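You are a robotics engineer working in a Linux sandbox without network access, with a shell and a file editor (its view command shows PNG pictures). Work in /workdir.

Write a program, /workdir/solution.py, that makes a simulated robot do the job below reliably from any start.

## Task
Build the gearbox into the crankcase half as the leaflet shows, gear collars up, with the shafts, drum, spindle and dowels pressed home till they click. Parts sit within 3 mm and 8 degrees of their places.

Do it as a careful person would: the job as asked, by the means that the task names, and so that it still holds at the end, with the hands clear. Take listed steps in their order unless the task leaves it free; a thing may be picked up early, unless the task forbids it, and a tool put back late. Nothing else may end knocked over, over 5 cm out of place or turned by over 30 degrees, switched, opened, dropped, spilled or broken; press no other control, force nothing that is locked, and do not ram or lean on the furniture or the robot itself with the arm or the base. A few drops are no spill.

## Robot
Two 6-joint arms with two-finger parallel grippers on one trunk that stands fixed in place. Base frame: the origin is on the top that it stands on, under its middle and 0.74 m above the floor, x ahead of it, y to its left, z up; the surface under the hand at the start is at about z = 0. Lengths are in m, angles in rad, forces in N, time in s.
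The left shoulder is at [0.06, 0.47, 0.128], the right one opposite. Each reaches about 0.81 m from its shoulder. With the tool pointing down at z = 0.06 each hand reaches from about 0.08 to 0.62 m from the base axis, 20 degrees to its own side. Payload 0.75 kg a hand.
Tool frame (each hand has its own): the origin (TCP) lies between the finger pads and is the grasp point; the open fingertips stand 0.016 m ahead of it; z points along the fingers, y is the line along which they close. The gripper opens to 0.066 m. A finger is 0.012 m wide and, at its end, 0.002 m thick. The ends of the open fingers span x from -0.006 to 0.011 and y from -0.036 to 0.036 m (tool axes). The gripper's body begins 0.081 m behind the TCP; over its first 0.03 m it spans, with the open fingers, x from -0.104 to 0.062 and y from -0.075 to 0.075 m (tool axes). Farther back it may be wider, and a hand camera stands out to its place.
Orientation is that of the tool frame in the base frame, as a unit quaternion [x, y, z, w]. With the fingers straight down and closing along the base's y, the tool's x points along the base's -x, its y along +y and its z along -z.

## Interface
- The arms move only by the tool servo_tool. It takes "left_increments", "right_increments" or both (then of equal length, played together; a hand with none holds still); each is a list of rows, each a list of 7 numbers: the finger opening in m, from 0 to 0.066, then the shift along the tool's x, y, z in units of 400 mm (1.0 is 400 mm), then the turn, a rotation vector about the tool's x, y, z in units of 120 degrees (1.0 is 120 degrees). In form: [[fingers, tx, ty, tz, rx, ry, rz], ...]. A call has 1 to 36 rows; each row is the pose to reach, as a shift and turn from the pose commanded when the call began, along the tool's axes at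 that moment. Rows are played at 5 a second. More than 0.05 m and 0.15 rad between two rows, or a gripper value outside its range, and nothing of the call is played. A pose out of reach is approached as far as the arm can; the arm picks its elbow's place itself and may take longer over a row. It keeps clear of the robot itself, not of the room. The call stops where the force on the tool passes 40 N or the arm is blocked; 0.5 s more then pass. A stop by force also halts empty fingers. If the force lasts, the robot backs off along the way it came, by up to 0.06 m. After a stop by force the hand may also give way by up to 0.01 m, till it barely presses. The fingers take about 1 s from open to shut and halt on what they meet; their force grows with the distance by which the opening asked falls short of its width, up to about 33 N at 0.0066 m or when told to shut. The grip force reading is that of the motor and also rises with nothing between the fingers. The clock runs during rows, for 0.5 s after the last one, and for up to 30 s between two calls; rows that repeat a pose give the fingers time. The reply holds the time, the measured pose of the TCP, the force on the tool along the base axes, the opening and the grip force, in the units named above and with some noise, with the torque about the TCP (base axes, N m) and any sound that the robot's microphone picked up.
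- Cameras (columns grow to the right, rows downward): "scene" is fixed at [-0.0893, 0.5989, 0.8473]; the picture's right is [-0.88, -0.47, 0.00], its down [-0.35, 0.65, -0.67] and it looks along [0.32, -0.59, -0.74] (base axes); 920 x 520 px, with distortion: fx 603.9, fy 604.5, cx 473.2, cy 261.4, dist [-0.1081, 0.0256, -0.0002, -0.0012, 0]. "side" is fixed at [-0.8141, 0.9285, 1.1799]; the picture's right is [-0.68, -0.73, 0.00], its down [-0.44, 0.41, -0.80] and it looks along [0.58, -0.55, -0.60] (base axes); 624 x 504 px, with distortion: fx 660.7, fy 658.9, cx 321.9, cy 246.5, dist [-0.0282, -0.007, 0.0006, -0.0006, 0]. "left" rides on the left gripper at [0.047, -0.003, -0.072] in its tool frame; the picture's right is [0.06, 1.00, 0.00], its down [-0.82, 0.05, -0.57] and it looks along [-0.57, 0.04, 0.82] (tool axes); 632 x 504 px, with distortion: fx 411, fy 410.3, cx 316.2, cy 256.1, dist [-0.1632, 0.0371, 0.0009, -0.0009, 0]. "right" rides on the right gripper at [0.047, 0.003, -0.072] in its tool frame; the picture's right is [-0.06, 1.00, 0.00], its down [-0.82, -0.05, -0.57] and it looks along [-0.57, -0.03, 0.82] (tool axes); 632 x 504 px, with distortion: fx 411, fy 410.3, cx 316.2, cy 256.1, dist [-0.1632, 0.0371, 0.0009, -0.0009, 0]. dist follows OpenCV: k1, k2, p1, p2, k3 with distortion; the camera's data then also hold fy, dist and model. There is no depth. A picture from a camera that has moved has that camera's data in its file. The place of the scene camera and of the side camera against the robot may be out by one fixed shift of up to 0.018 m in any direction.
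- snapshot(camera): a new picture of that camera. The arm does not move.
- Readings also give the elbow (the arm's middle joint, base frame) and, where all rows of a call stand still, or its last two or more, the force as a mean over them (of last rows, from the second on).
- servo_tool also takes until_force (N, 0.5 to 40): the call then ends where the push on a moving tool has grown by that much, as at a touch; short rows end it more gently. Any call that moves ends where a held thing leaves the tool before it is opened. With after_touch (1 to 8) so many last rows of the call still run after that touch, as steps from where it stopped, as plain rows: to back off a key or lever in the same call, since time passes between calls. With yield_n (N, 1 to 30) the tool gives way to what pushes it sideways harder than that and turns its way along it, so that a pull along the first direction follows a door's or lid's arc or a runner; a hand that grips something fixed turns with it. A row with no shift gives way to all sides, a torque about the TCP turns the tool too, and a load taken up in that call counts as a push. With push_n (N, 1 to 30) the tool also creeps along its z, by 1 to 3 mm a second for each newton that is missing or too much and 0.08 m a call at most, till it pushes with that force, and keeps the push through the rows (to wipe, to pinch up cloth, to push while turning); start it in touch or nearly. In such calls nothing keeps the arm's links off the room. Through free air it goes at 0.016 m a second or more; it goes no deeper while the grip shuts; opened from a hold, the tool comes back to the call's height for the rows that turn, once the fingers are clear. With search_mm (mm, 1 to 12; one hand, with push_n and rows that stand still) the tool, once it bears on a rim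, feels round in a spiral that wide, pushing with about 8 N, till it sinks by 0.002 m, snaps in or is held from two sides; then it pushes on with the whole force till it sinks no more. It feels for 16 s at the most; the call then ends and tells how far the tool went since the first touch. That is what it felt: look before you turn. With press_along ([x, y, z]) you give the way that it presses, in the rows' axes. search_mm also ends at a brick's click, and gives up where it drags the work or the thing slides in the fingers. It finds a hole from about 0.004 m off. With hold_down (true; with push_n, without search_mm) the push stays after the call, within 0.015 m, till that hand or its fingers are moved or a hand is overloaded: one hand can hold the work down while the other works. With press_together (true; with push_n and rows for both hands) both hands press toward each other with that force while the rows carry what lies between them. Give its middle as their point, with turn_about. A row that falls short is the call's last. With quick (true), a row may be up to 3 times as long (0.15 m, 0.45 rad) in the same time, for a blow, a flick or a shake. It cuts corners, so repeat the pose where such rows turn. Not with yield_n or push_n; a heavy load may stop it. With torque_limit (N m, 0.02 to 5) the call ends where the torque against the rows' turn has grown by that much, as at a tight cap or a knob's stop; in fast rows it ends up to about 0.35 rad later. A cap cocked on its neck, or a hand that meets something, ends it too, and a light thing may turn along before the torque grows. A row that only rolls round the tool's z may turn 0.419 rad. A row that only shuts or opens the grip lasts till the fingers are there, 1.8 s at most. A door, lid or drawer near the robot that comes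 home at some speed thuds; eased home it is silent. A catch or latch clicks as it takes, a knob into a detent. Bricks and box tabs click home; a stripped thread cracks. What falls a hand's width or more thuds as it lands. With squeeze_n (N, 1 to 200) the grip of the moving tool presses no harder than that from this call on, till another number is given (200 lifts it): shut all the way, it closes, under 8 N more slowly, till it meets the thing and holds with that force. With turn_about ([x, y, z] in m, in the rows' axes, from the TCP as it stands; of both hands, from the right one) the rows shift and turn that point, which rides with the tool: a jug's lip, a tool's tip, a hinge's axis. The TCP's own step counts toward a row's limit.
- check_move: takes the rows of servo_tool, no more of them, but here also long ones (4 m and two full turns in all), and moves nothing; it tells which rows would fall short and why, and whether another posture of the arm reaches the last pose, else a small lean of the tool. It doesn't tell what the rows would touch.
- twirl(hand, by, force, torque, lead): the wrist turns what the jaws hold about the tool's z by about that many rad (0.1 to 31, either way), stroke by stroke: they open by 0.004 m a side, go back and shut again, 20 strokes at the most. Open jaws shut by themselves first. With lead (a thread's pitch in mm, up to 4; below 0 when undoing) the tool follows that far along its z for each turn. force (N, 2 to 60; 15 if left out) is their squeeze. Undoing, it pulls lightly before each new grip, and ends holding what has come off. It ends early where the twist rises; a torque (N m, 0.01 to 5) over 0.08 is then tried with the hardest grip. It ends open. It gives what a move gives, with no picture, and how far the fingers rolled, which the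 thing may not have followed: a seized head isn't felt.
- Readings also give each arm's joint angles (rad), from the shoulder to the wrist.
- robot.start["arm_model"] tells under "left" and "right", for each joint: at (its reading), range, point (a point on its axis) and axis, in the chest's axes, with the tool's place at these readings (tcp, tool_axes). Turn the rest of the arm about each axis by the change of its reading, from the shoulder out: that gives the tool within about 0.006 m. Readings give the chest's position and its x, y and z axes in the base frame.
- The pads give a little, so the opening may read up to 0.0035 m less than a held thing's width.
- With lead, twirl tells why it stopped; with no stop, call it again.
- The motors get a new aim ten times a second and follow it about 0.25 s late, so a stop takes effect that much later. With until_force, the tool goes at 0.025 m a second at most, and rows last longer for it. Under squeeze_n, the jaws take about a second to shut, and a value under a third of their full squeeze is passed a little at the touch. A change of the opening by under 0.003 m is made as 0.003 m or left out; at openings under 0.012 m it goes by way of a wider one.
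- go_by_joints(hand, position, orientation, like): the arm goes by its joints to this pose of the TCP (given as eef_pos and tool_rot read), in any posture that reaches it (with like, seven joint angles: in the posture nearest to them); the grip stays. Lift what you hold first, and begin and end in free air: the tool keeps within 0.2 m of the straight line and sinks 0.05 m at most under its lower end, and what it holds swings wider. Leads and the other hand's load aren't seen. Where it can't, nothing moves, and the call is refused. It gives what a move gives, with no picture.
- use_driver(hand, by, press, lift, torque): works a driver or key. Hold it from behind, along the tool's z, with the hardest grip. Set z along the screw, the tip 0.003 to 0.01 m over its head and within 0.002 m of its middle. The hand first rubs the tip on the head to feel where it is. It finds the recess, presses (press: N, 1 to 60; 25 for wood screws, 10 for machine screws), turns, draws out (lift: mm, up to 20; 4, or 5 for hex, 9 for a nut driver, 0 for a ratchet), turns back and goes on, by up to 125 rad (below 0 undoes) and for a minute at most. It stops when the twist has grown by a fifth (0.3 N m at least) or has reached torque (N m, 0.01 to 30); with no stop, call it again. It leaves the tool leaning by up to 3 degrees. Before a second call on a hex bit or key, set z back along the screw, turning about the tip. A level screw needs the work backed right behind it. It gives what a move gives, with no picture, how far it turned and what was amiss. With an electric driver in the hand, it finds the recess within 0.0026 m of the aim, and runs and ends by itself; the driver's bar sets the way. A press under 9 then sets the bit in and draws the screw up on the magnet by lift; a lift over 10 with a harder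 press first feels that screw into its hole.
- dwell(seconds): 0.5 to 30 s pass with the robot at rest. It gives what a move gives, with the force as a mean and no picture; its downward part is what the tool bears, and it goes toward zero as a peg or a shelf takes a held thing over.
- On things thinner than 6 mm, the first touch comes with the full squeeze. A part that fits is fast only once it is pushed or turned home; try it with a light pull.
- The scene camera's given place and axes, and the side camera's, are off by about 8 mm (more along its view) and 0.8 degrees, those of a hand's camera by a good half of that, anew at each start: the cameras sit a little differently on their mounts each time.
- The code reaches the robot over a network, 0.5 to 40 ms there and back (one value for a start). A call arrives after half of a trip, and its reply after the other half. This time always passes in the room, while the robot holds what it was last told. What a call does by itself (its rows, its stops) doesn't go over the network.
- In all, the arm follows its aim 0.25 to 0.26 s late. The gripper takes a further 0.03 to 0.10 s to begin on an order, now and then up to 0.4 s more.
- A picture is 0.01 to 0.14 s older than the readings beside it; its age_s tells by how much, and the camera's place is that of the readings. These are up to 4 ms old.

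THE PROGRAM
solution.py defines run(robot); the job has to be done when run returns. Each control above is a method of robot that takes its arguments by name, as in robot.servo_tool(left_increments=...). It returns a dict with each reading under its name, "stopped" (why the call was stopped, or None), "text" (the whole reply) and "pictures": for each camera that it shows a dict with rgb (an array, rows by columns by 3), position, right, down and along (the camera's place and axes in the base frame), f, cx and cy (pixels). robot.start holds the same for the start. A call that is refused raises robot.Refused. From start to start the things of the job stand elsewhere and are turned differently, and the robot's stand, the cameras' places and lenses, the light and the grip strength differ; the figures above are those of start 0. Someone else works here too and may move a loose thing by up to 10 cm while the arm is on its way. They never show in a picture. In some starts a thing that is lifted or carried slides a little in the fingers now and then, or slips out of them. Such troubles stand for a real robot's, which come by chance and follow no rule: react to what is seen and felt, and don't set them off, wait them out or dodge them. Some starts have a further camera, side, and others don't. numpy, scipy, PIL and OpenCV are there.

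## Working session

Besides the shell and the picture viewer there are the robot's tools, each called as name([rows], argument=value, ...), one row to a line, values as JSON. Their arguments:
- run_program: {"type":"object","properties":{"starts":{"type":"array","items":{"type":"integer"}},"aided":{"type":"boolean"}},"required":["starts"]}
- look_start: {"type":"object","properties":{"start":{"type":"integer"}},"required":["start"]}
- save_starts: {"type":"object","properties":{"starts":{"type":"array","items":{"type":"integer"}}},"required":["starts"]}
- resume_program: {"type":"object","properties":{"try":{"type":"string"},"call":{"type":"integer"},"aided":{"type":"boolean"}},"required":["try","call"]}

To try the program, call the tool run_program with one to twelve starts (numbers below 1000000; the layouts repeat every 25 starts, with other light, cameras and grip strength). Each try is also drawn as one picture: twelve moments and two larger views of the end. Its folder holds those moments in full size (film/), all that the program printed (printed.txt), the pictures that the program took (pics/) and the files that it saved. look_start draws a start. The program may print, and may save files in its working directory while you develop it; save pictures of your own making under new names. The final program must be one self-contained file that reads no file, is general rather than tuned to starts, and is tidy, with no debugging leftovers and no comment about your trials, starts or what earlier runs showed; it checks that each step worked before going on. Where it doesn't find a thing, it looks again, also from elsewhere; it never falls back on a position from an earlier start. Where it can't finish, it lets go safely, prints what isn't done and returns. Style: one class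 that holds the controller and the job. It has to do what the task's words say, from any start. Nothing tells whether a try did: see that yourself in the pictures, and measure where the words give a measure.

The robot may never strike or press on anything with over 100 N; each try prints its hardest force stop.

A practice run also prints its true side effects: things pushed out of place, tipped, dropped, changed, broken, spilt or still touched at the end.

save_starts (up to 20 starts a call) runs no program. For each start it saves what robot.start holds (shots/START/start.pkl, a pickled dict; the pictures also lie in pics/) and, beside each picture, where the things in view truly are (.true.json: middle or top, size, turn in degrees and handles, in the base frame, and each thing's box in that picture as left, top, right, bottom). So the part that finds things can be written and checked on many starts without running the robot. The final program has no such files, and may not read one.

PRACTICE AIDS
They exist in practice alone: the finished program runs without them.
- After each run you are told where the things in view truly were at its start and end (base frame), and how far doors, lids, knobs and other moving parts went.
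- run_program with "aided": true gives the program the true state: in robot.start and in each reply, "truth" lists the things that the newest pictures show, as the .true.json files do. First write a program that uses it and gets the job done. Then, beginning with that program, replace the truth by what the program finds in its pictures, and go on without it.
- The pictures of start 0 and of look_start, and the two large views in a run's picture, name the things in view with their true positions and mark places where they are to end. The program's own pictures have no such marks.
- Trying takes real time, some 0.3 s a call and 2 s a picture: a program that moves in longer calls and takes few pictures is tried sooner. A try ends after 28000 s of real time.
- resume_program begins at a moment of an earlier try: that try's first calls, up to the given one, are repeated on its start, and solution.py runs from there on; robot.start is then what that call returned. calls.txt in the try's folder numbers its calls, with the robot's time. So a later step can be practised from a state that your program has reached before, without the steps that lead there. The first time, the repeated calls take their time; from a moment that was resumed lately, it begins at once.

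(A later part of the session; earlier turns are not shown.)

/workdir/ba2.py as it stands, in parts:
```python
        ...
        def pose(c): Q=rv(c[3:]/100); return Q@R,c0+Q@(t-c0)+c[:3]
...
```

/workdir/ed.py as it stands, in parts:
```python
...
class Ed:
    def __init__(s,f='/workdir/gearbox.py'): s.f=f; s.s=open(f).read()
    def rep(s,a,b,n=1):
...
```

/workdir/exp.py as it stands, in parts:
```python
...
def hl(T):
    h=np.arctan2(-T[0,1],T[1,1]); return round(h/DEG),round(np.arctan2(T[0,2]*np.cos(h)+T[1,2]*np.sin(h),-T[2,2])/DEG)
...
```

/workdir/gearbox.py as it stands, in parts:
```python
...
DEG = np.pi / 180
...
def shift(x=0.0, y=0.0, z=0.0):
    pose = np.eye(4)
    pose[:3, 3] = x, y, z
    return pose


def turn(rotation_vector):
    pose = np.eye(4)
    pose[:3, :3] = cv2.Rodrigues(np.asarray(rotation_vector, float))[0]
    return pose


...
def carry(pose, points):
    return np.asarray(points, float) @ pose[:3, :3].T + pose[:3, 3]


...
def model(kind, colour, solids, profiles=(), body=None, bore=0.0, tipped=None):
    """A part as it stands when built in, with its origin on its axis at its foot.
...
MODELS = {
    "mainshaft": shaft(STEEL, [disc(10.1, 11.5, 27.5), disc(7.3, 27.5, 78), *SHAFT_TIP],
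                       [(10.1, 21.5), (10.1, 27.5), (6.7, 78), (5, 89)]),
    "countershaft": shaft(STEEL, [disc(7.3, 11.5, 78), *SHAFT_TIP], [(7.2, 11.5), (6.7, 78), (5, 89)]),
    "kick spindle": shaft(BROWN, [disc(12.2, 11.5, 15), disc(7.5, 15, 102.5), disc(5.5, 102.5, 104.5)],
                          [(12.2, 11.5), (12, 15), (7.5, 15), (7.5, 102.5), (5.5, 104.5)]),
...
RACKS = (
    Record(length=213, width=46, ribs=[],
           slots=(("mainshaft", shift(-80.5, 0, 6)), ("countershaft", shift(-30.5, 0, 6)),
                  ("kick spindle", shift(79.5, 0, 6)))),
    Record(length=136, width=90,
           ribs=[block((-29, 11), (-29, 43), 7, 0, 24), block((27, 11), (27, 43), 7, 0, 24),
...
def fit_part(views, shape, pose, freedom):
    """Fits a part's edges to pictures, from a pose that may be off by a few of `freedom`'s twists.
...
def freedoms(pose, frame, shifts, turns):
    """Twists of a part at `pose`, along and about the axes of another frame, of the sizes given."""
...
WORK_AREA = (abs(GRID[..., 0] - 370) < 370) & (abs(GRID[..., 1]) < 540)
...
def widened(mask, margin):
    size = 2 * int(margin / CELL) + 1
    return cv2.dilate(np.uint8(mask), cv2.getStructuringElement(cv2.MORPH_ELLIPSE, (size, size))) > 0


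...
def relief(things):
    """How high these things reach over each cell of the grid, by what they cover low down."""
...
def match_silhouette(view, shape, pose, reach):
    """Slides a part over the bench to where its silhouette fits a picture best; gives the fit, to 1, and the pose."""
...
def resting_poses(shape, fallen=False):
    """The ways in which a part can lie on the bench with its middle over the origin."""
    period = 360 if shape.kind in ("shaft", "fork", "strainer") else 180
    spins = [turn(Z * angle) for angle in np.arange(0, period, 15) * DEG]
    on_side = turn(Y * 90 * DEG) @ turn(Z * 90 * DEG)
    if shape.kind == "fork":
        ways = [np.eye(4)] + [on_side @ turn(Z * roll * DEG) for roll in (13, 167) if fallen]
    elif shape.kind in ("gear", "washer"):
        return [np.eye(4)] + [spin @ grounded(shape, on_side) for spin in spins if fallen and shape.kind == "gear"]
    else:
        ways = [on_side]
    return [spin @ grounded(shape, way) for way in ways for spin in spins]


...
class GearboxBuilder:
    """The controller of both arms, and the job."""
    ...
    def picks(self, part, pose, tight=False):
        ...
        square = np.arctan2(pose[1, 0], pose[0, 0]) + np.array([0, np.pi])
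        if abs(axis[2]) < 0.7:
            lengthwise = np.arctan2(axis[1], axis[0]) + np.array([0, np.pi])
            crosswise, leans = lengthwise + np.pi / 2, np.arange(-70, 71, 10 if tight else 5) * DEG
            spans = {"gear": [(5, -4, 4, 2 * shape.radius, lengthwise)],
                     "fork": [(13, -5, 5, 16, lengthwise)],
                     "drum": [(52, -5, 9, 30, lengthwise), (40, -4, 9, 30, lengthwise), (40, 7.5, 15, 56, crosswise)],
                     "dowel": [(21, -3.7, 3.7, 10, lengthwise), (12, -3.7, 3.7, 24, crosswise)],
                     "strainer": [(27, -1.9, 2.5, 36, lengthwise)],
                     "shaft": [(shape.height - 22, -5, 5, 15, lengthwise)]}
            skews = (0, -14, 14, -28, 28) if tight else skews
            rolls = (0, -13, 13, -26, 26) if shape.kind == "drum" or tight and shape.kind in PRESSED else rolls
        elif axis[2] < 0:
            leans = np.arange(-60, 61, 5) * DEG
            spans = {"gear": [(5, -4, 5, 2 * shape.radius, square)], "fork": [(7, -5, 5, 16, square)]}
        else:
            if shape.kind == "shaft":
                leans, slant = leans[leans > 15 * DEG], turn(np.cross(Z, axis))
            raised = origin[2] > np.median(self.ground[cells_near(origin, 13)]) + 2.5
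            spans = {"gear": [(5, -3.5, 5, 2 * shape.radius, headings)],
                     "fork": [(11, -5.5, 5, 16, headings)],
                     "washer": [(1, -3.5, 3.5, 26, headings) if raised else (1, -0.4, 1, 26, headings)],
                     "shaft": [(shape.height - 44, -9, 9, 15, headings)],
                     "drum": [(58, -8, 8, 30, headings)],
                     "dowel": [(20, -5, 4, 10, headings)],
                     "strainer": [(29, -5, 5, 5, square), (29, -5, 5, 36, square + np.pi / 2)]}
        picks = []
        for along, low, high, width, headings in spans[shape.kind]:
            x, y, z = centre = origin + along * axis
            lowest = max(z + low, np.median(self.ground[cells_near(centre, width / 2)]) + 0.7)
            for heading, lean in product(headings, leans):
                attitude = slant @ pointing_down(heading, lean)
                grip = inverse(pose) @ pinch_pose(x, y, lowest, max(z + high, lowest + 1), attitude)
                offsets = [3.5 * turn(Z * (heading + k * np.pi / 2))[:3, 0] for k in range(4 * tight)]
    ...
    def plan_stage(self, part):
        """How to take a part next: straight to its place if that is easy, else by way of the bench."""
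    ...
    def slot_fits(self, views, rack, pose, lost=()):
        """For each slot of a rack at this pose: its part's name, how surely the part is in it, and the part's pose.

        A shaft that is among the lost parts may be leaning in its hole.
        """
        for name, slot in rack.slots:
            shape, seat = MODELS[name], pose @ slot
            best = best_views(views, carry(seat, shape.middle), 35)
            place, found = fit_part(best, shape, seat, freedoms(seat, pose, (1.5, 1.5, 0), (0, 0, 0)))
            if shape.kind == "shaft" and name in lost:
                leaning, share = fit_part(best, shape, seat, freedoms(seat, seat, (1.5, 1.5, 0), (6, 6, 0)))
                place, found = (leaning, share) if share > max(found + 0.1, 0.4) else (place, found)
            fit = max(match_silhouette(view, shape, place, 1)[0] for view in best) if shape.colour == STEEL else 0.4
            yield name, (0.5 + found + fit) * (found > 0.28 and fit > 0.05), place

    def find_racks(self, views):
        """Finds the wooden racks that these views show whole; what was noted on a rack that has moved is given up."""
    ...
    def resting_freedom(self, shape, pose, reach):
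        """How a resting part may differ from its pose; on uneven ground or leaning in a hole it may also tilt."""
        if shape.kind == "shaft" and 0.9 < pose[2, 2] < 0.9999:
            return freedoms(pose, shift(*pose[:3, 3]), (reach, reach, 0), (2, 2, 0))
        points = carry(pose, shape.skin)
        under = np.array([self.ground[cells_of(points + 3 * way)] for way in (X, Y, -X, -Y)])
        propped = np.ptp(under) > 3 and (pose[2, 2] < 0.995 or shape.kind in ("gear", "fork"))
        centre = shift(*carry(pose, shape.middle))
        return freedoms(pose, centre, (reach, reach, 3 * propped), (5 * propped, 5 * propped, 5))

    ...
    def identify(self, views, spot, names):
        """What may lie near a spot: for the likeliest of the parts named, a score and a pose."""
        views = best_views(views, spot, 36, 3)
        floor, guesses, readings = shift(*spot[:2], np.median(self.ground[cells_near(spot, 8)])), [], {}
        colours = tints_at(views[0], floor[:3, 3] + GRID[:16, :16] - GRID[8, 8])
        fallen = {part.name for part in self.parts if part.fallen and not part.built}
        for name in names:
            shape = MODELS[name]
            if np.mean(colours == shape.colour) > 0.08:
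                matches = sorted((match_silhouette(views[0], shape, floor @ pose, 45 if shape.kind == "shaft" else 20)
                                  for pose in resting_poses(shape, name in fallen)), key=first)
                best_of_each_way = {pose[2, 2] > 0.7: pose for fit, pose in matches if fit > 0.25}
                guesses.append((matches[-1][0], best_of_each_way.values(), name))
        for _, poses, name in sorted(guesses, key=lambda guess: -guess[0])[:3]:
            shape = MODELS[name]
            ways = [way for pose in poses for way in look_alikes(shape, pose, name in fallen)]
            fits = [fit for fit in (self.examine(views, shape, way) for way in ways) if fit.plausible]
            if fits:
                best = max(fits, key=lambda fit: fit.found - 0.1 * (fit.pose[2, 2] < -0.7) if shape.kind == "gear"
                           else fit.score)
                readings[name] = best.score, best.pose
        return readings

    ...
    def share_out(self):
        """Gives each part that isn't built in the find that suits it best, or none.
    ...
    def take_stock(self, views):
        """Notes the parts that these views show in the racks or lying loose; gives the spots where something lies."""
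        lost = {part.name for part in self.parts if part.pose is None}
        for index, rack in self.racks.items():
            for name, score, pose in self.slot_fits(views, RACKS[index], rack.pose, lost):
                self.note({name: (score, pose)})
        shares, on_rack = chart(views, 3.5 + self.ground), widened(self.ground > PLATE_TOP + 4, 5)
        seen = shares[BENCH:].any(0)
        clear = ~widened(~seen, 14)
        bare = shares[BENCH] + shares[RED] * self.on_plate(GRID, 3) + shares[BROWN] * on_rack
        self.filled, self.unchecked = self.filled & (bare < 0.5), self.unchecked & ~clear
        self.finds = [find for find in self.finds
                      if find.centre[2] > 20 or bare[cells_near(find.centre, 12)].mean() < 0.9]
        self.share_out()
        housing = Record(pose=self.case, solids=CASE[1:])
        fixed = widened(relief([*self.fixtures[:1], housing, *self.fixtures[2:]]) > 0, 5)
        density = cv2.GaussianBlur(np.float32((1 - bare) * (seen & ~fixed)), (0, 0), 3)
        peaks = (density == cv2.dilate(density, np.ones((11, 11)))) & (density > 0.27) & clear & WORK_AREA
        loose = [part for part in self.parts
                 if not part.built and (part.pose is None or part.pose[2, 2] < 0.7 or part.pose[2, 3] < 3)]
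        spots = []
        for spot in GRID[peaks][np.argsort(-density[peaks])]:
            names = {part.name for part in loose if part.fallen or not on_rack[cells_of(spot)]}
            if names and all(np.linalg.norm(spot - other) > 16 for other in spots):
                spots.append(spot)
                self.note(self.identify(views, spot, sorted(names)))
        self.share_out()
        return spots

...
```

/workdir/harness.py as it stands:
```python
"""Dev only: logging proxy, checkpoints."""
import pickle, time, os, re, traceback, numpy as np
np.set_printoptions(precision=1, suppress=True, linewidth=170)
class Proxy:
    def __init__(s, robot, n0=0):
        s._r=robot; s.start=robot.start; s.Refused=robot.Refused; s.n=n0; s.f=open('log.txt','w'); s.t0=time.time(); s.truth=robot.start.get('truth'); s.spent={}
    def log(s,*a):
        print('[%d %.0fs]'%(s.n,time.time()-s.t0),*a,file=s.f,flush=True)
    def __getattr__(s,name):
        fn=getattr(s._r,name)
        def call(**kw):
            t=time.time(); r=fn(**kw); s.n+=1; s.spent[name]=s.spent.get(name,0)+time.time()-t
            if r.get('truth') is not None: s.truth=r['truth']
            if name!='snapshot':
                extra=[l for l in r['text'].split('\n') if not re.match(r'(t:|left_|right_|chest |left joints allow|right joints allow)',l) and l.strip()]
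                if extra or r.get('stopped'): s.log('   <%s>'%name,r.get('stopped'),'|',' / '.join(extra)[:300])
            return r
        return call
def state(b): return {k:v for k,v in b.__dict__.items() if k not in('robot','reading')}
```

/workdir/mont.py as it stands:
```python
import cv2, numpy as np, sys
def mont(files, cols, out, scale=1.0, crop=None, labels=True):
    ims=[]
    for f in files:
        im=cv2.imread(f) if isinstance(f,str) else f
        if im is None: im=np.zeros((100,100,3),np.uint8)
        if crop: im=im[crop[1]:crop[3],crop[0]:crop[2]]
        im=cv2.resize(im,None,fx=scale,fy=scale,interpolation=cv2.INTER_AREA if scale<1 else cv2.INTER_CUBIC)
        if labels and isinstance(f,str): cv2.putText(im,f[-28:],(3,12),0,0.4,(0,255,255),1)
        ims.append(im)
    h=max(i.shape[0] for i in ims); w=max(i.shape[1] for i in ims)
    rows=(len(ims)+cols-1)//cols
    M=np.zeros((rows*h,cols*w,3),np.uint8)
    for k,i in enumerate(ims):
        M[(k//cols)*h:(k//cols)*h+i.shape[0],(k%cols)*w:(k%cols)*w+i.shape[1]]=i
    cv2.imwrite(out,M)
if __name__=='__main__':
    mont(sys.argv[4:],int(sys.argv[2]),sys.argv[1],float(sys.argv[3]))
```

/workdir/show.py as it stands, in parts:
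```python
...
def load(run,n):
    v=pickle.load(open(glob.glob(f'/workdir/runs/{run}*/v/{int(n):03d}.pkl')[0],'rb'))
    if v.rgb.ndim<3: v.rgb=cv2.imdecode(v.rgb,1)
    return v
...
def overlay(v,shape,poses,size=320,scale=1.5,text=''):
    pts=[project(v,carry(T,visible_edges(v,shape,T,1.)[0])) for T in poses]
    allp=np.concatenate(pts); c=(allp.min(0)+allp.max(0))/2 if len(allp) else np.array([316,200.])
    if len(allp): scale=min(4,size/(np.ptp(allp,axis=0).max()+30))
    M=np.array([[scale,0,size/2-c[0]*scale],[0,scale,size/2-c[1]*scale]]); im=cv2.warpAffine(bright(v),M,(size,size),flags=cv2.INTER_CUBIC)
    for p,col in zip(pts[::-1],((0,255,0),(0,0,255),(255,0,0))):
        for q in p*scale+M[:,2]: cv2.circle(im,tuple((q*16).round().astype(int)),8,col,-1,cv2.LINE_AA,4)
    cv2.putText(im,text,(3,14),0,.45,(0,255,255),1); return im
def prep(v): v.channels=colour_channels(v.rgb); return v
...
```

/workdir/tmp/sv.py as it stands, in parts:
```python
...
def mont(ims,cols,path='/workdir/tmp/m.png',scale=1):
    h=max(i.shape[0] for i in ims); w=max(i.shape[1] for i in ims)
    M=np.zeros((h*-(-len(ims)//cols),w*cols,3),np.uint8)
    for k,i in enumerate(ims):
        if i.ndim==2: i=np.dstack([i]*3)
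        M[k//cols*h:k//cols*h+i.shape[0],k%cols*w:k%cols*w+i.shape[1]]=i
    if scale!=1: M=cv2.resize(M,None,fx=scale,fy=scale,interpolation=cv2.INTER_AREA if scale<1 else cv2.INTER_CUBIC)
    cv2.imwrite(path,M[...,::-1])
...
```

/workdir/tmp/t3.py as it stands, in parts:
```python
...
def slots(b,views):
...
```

View /workdir/tmp/m.png

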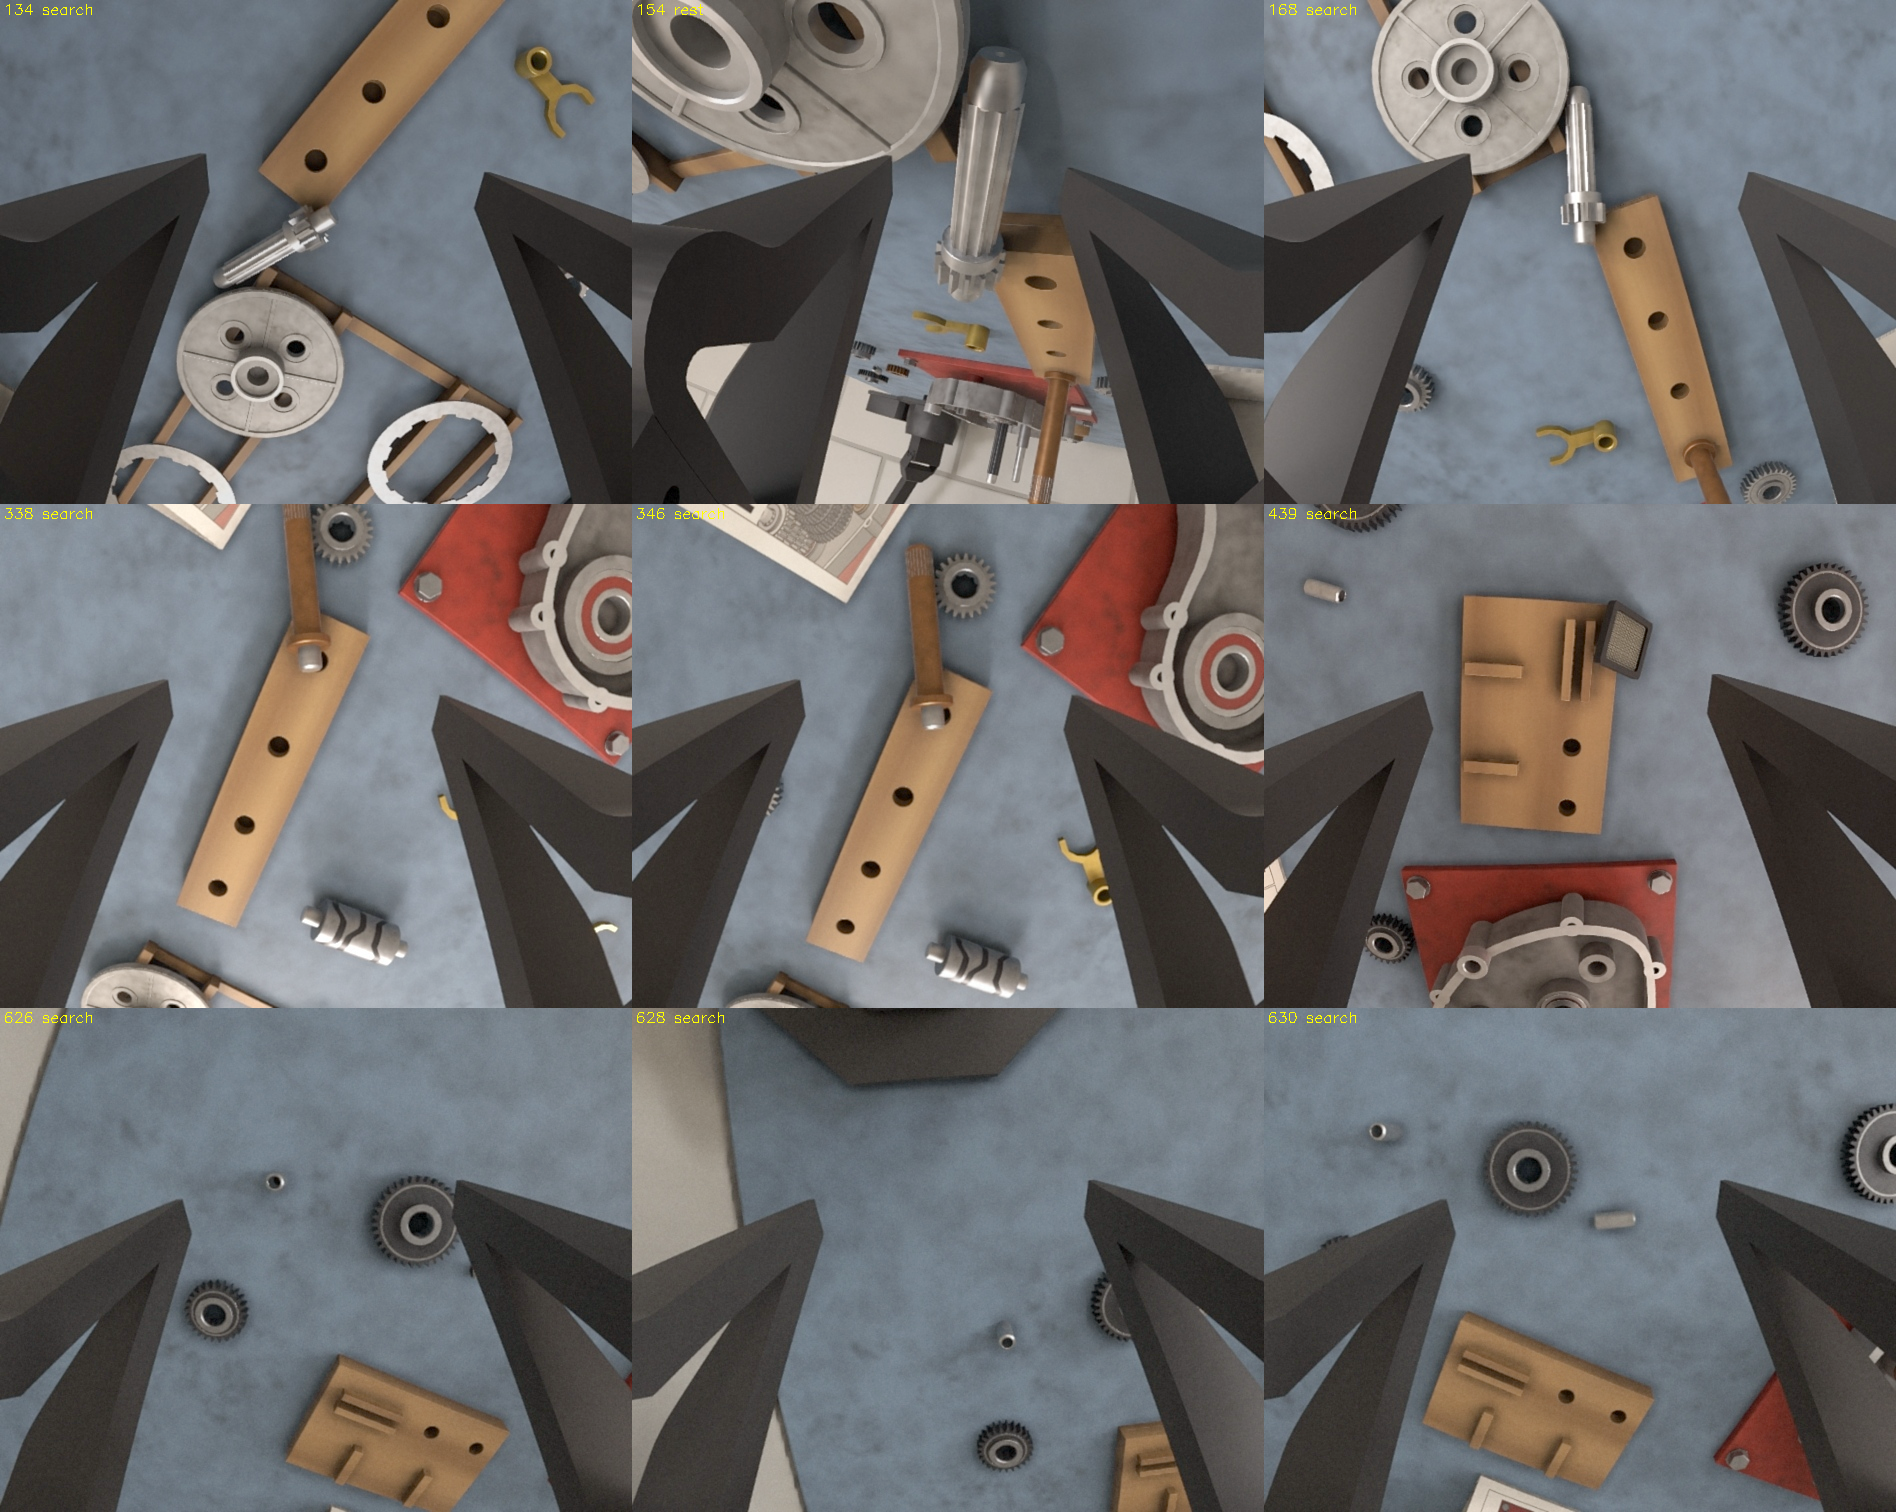

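```bash
cd /workdir && cat ed.py && cat > tmp/e76.py <<'EOF'
s=open('gearbox.py').read()
def rep(a,b):
    global s
    assert s.count(a)==1,(s.count(a),a)
    s=s.replace(a,b)
rep('''        ways = [on_side]
    return''','''        ways = [on_side] + [np.eye(4)] * (fallen and shape.kind in ("dowel", "strainer"))
    return''')
rep('''                     "strainer": [(27, -1.9, 2.5, 36, lengthwise)],
                     "shaft": [(shape.height - 22, -5, 5, 15, lengthwise)]}''',
'''                     "strainer": [(27, -1.9, 2.5, 36, lengthwise) if abs(pose[2, 1]) > 0.3
                                  else (17, 6, 14, 5, lengthwise)],
                     "shaft": [(shape.height - back, -5, 5, 15, lengthwise) for back in (22, 44)[:1 + tight]]}''')
rep('''(29, -5, 5, 36, square + np.pi / 2)]}''','''(29, -5, 5, 36, square + np.pi / 2)][:1 + int(axis[2] > 0.99)]}''')
rep('''        A shaft that is among the lost parts may be leaning in its hole.
''','''        A part that has fallen and is lost may sit askew in its slot.
''')
rep('''            if shape.kind == "shaft" and name in lost:
                leaning, share = fit_part(best, shape, seat, freedoms(seat, seat, (1.5, 1.5, 0), (6, 6, 0)))
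                place, found = (leaning, share) if share > max(found + 0.1, 0.4) else (place, found)
''','''            rolled = [seat @ shift(z=6) @ turn(Y * roll * DEG) for roll in (-20, 20)]
            askew = {"shaft": [(seat, (1.5, 1.5, 0), (6, 6, 0))],
                     "strainer": [(start, (4, 0.5, 2), (1, 6, 1)) for start in rolled]}
            for start, shifts, turns in askew.get(shape.kind, ()) if name in lost else ():
                other, share = fit_part(best, shape, start, freedoms(start, start, shifts, turns))
                place, found = (other, share) if share > max(found + 0.1, 0.4) else (place, found)
''')
rep('''on uneven ground or leaning in a hole it may also tilt."""
        if shape.kind == "shaft" and 0.9 < pose[2, 2] < 0.9999:
''','''on uneven ground or askew in its slot it may also tilt."""
        if 0.85 < pose[2, 2] < {"shaft": 0.9999, "strainer": 0.99}.get(shape.kind, 0):
''')
rep('''        lost = {part.name for part in self.parts if part.pose is None}
''','''        lost = {part.name for part in self.parts if part.pose is None and part.fallen}
''')
rep('''        peaks = (density == cv2.dilate(density, np.ones((11, 11)))) & (density > 0.27) & clear & WORK_AREA
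''','''        dense = density > (0.16 if lost else 0.27)
        peaks = (density == cv2.dilate(density, np.ones((11, 11)))) & dense & clear & WORK_AREA
''')
rep('''            if np.mean(colours == shape.colour) > 0.08:''','''            if np.mean(colours == shape.colour) > (0.04 if name in fallen else 0.08):''')
open('gearbox.py','w').write(s)
EOF
python -m tmp.e76 && awk 'length>120' gearbox.py; cat > tmp/t76.py <<'EOF'
from show import *
from exp import hl
import time
np.set_printoptions(precision=1, suppress=True)
ims=[]
for run,k,ns in (('064_start16',16,(434,436,464)),('064_start20',16,(416,420,564,566)),('064_start17',17,(626,628,630)),('064_start19',13,(338,344,346)),('064_start16',1,(134,150,168))):
  for n in ns:
    _, n0, st = pickle.load(open(f'runs/{run}/ck{k:02d}.pkl', 'rb'))
    b = GearboxBuilder.__new__(GearboxBuilder); b.__dict__.update(st)
    for p in b.parts: p.model = MODELS[p.name]; p.solids = p.model.solids
    part = b.parts[k]; part.hand, part.fallen = 'left', True
    b.filled = b.filled & ~widened(relief([part]) > 0, 22)
    b.finds=[f for f in b.finds if f is not part.find]; part.find=None; b.share_out()
    v = prep(load(run, n)); t = time.time(); b.find_racks([v]); sp=b.take_stock([v]); t=time.time()-t
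    if part.pose is None: print(run,n,'not found',len(sp),'%.1fs'%t); continue
    print(run,n,carry(part.pose,part.model.middle),part.pose[:3,2],'score %.2f'%part.find.score,len(sp),'%.1fs'%t,end=' ')
    t = time.time(); p = b.plan_stage(part); print('cost %.1f'%p.cost,*([p.hand, hl(p.stance),p.width, p.goal.pose[:3, 3]] if p.cost<np.inf else []), '%.0fs'%(time.time() - t))
    ims.append(overlay(v, part.model, [part.pose], 300,text=f'{run} {n}'))
mont(ims,5,'tmp/m.png')
EOF
python -m tmp.t76
```

```text
"""Dev: small editing helpers."""
class Ed:
    def __init__(s,f='/workdir/gearbox.py'): s.f=f; s.s=open(f).read()
    def rep(s,a,b,n=1):
        assert s.s.count(a)>=1,'missing: '+a
        assert n==0 or s.s.count(a)==1,'ambiguous: '+a
        s.s=s.s.replace(a,b)
    def between(s,a,b,new):
        i=s.s.index(a); j=s.s.index(b,i) if b else len(s.s); s.s=s.s[:i]+new+s.s[j:]
    def save(s): compile(s.s,s.f,'exec'); open(s.f,'w').write(s.s)
                     "strainer": [(29, -5, 5, 5, square), (29, -5, 5, 36, square + np.pi / 2)][:1 + int(axis[2] > 0.99)]}
064_start16 434 [ 356.6 -400.7   18. ] [-0.3 -1.   0. ] score 1.43 15 3.3s cost 10.4 right (-105, 55) 5 [ 200. -140.    0.] 1s
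064_start16 436 [ 356.  -404.4   18. ] [-0.2 -1.   0. ] score 1.51 9 2.0s cost 10.5 right (-104, 50) 5 [ 200. -140.    0.] 1s
064_start16 464 [ 355.8 -403.9   18. ] [-0.2 -1.   0. ] score 1.70 10 2.2s cost 10.5 right (-104, 50) 5 [ 200. -140.    0.] 1s
064_start20 416 [ 412.7 -314.4   33.6] [-0.1 -1.   0. ] score 1.11 7 1.7s cost 10.2 right (83, -35) 5 [ 200. -260.    0.] 1s
064_start20 420 not found 5 1.5s
064_start20 564 [116.5 101.5  18. ] [ 0.9 -0.5 -0. ] score 1.53 4 1.7s cost 11.8 left (150, 55) 5 [120. 100.   0.] 1s
064_start20 566 not found 5 2.2s
064_start17 626 [ 324.3 -429.4   12. ] [0. 0. 1.] score 1.33 6 1.2s cost 3.6 right (60, 20) 10 [276.2  71.6  45. ] 7s
064_start17 628 [ 324.3 -429.2   12. ] [0. 0. 1.] score 1.08 3 1.0s cost 3.6 right (60, 20) 10 [276.2  71.6  45. ] 7s
064_start17 630 [ 324.3 -429.7   12. ] [0. 0. 1.] score 1.05 12 2.3s cost 3.6 right (60, 20) 10 [276.2  71.6  45. ] 7s
064_start19 338 not found 9 3.5s
064_start19 344 [535.7 153.7  16. ] [ 0.6 -0.8 -0.3] score 1.12 11 3.3s cost 12.3 left (-48, 30) 15 [201.8  32.   12.2] 9s
064_start19 346 [535.4 153.4  18.6] [ 0.6 -0.8 -0.3] score 1.11 12 3.6s cost 10.6 left (-48, 30) 15 [201.8  32.   12.2] 10s
064_start16 134 [507.7 418.4  12.4] [ 0.4  0.9 -0.1] score 1.00 19 6.0s cost 12.6 left (-116, 31) 15 [376.8  -2.7  28.5] 5s
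064_start16 150 [506.7 413.7  13.6] [ 0.4  0.9 -0.2] score 1.16 7 2.5s cost 14.3 left (-132, 41) 15 [376.8  -2.7  28.5] 5s
064_start16 168 [505.6 415.3  18.7] [ 0.4  0.9 -0.3] score 1.19 13 3.5s cost 13.1 left (62, -11) 15 [156.8  56.1  10.1] 18s
```

```bash
cd /workdir && cat > tmp/t77.py <<'EOF'
from show import *
np.set_printoptions(precision=1, suppress=True)
ims=[]
class B(GearboxBuilder):
    def examine(s,views,shape,pose):
        r=super().examine(views,shape,pose)
        if shape.kind=='strainer' and r.found>.35:
            print('   ',carry(r.pose,shape.middle),r.pose[:3,2],'found %.2f score %.2f'%(r.found,r.score)); ims.append(overlay(views[0],shape,[r.pose],300,text='%.2f %.2f %.1f'%(r.found,r.score,r.pose[2,2])))
        return r
for run,k,ns in (('064_start16',16,(434,436,464)),('064_start20',16,(416,420,564,566))):
  for n in ns:
    _, n0, st = pickle.load(open(f'runs/{run}/ck{k:02d}.pkl', 'rb'))
    b = B.__new__(B); b.__dict__.update(st)
    for p in b.parts: p.model = MODELS[p.name]; p.solids = p.model.solids
    part = b.parts[k]; part.hand, part.fallen = 'left', True
    b.filled = b.filled & ~widened(relief([part]) > 0, 22)
    b.finds=[f for f in b.finds if f is not part.find]; part.find=None; b.share_out()
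    print(run,n)
    v = prep(load(run, n)); b.find_racks([v]); sp=b.take_stock([v])
    print([ (round(sc,2),pl[:3,3],pl[:3,2]) for nm,sc,pl in b.slot_fits([v],RACKS[1],b.racks[1].pose,{'oil strainer'}) if nm=='oil strainer'])
mont(ims[:24],6,'tmp/m.png')
EOF
python -m tmp.t77
```

```text
064_start16 434
    [ 316.6 -125.    11.3] [-1. -0.  0.] found 0.49 score 0.80
    [ 317.7 -126.1   11.4] [ 0.  -1.   0.1] found 0.49 score 0.79
    [ 317.7 -139.    17.6] [-1.  0. -0.] found 0.37 score 0.58
    [ 316.6 -124.8   11.3] [-1. -0.  0.] found 0.49 score 0.80
    [ 317.6 -125.8   11.1] [ 0.  -1.   0.1] found 0.49 score 0.78
    [ 467.6 -127.2   11.1] [-0.  -1.   0.1] found 0.41 score 0.71
    [ 468.5 -126.1   11.4] [ 1. -0. -0.] found 0.39 score 0.69
    [ 356.9 -399.4   17. ] [0. 0. 1.] found 0.74 score 1.42
    [ 356.6 -400.5   18. ] [-0.3 -1.   0. ] found 0.70 score 1.40
    [ 391.6 -256.5   33.3] [ 1.  -0.2 -0.1] found 0.39 score 0.64
    [ 357.9 -395.6   17. ] [0. 0. 1.] found 0.62 score 1.22
    [ 357.5 -399.8   18.1] [-0.3 -1.   0. ] found 0.54 score 1.18
    [ 356.9 -399.4   17. ] [0. 0. 1.] found 0.74 score 1.42
    [ 356.6 -400.7   18. ] [-0.3 -1.   0. ] found 0.73 score 1.43
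[(np.float64(0.0), array([ 372.5, -342. ,   16. ]), array([0., 0., 1.]))]
064_start16 436
    [ 355.7 -404.4   17. ] [0. 0. 1.] found 0.74 score 1.48
    [ 356.  -404.4   18. ] [-0.2 -1.   0. ] found 0.71 score 1.51
[(np.float64(0.0), array([ 374.6, -342.8,   20.3]), array([-0.1, -0.3,  0.9]))]
064_start16 464
    [ 341.  -202.5   18. ] [-1. -0.  0.] found 0.35 score 0.99
    [ 390.2 -258.3   17.6] [ 1.  -0.3  0. ] found 0.40 score 0.63
    [ 391.4 -257.6   17.7] [ 0.3  1.  -0. ] found 0.38 score 0.60
    [ 355.6 -404.4   17. ] [0. 0. 1.] found 0.91 score 1.63
    [ 355.8 -403.9   18. ] [-0.2 -1.   0. ] found 0.90 score 1.70
    [ 353.8 -355.1   33. ] [0. 0. 1.] found 0.35 score 0.61
    [ 353.7 -356.7   33.2] [-0.3 -1.  -0. ] found 0.36 score 0.61
[(np.float64(0.0), array([ 374. , -341.7,   16. ]), array([0., 0., 1.]))]
064_start20 416
    [ 579.7 -302.5   18. ] [ 0.2 -1.   0. ] found 0.36 score 0.74
    [ 593.  -301.8    2.5] [-1.  -0.1  0. ] found 0.39 score 0.88
    [ 422.6 -333.1   25.1] [-1.   0.1  0. ] found 0.51 score 0.74
    [ 423.5 -334.2   24.8] [-0.1 -1.   0. ] found 0.50 score 0.72
    [ 416.4 -313.9   33. ] [0. 0. 1.] found 0.55 score 0.74
    [ 412.7 -314.4   33.6] [-0.1 -1.   0. ] found 0.64 score 1.11
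    [ 422.6 -333.1   25. ] [-1.   0.1  0. ] found 0.50 score 0.74
    [ 423.4 -334.2   24.6] [-0.1 -1.   0. ] found 0.51 score 0.73
    [ 411.1 -329.    33. ] [0. 0. 1.] found 0.39 score 0.74
    [ 411.3 -329.8   34. ] [-0.1 -1.   0. ] found 0.40 score 0.76
[(np.float64(0.0), array([ 432.4, -322.3,   16. ]), array([0., 0., 1.]))]
064_start20 420
    [ 240.9 -446.9    2.5] [ 0.7 -0.7  0. ] found 0.39 score 0.72
    [ 243.3 -447.3    2.5] [ 0.6  0.8 -0. ] found 0.37 score 0.71
[(np.float64(0.0), array([ 429.5, -322.9,   16. ]), array([0., 0., 1.]))]
064_start20 564
    [116.5 101.5  17. ] [0. 0. 1.] found 0.85 score 1.49
    [116.5 101.5  18. ] [ 0.9 -0.5 -0. ] found 0.83 score 1.53
[(np.float64(0.0), array([ 428. , -322.6,   16. ]), array([0., 0., 1.]))]
064_start20 566
[(np.float64(0.0), array([ 428. , -322.6,   16. ]), array([0., 0., 1.]))]
```

View /workdir/tmp/m.png

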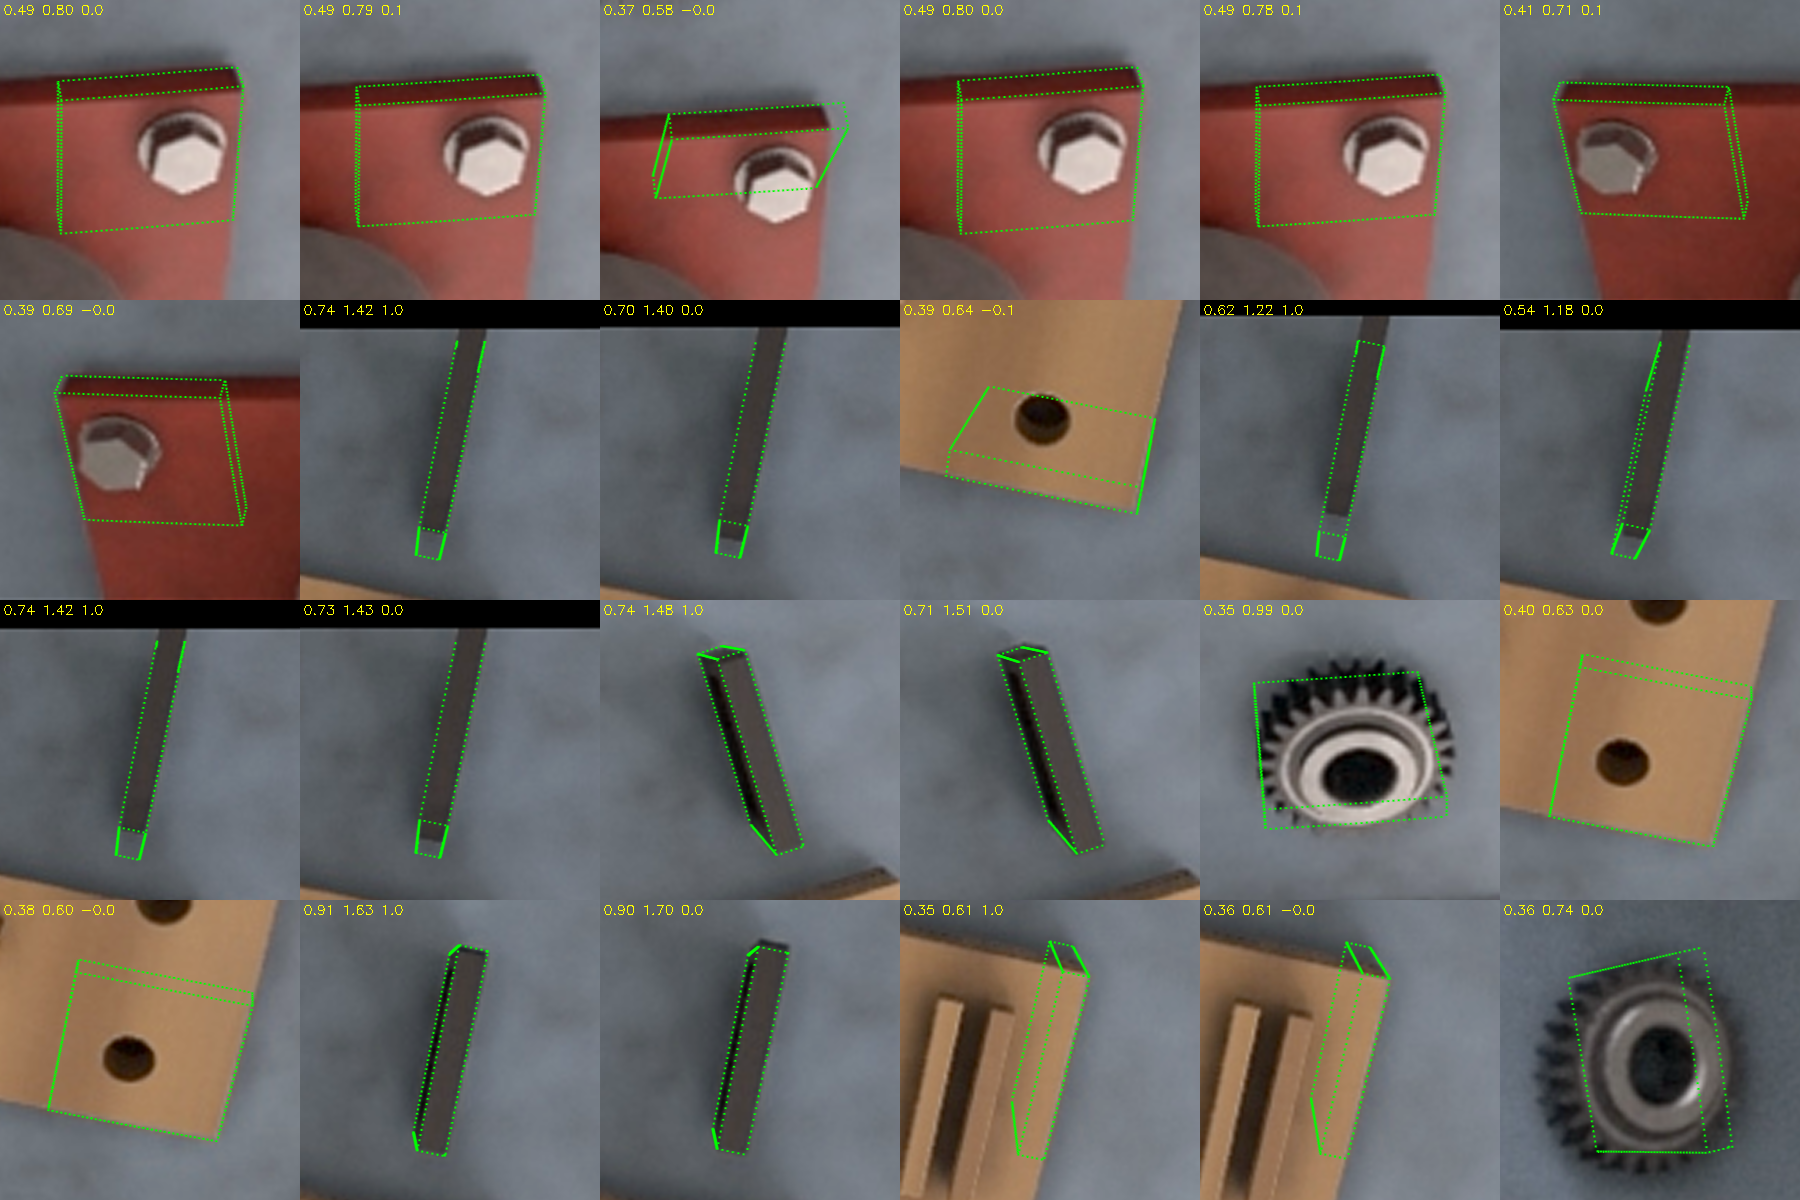

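```bash
cd /workdir && cat > tmp/t78.py <<'EOF'
from show import *
np.set_printoptions(precision=1, suppress=True)
ims=[]
run,k='064_start20',16
_, n0, st = pickle.load(open(f'runs/{run}/ck{k:02d}.pkl', 'rb'))
b = GearboxBuilder.__new__(GearboxBuilder); b.__dict__.update(st)
shape=MODELS['oil strainer']; seat=b.racks[1].pose@RACKS[1].slots[2][1]
print(seat[:3,3],seat[:3,0])
for n in (416,420,422,424):
    v=prep(load(run,n))
    for roll in (-20,20):
        start=seat @ shift(z=6) @ turn(Y * roll * DEG)
        p,f=fit_part([v],shape,start,freedoms(start,start,(4,.5,2),(1,6,1)))
        print(n,roll,f,carry(p,shape.middle),p[:3,2],match_silhouette(v,shape,p,1)[0])
        ims.append(overlay(v,shape,[start,p],400,text=f'{n} {roll} %.2f'%f))
mont(ims,4,'tmp/m.png')
EOF
python -m tmp.t78; sed -n 237,246p runs/064_start20/log.txt | cut -c1-200
```

```text
[ 428.  -322.6   16. ] [-0.1 -1.   0. ]
416 -20 0.4011523654072106 [ 427.7 -321.1   39.2] [0.  0.2 1. ] 0.10126495361328125
416 20 0.40210369656874373 [ 427.4 -325.7   38.8] [-0.  -0.3  0.9] 0.0912318229675293
420 -20 0.21317705559040986 [ 427.2 -325.4   37.8] [-0.   0.1  1. ] 0.03081369400024414
420 20 0.24377155021112423 [ 427.4 -324.4   37.5] [-0.  -0.2  1. ] 0.04587352275848389
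422 -20 0.19013671543197003 [ 427.9 -318.6   36.5] [-0.   0.1  1. ] 0.11640870571136475
422 20 0.1640684062577833 [ 427.9 -324.4   38. ] [-0.  -0.2  1. ] 0.08147728443145752
424 -20 0.19746246964210265 [ 428.3 -317.5   37.5] [0.  0.2 1. ] 0.15859770774841309
424 20 0.15107129921534165 [ 427.9 -324.4   39.3] [-0.  -0.3  1. ] 0.08188104629516602
[396 758s] plan oil strainer [ 427.1 -322.5   33. ] axis [0. 0. 1.] cost 6.2 right (-4, 20) risk 0 to [283.9 -28.6  27. ] 0s
[398 762s]    rest moved [-0.2  1.3 -1.3] rot [-0.  0. -0.] tilt 0.0 found 0.51 truth-fit [-1.9  1.2  1.3] tilt 0 yaw -94 
[400 764s]    rest moved [-0.2 -0.3 -0.2] rot [-0.  -0.  -0.1] tilt 0.0 found 0.65 truth-fit [-1.7  1.5  1.5] tilt 0 yaw -94 
[401 764s]    fingers 48 -> 46.7 tool moved [-0.5  0.1 -1. ]
[407 768s]    close_in 6 -> [ 0.5  0.4 -0.2]
[408 769s]    fingers 0 -> 34.8 tool moved [0.5 0.5 0.1]
[410 771s]    held moved [ 1.4 -0.3 -0. ] rot [-0.  -0.   0.3] tilt 1.0 found 0.78 truth-fit [-2.4  1.2  2. ] tilt 0 yaw -94 w 34.8
[411 771s] FORCED DROP (45, 0)
[412 772s]    fingers 49 -> 48.8 tool moved [1.1 1.1 0.4]
[413 772s]    fingers 0 -> 0.0 tool moved [-1.3 -1.4 -0.3]
```

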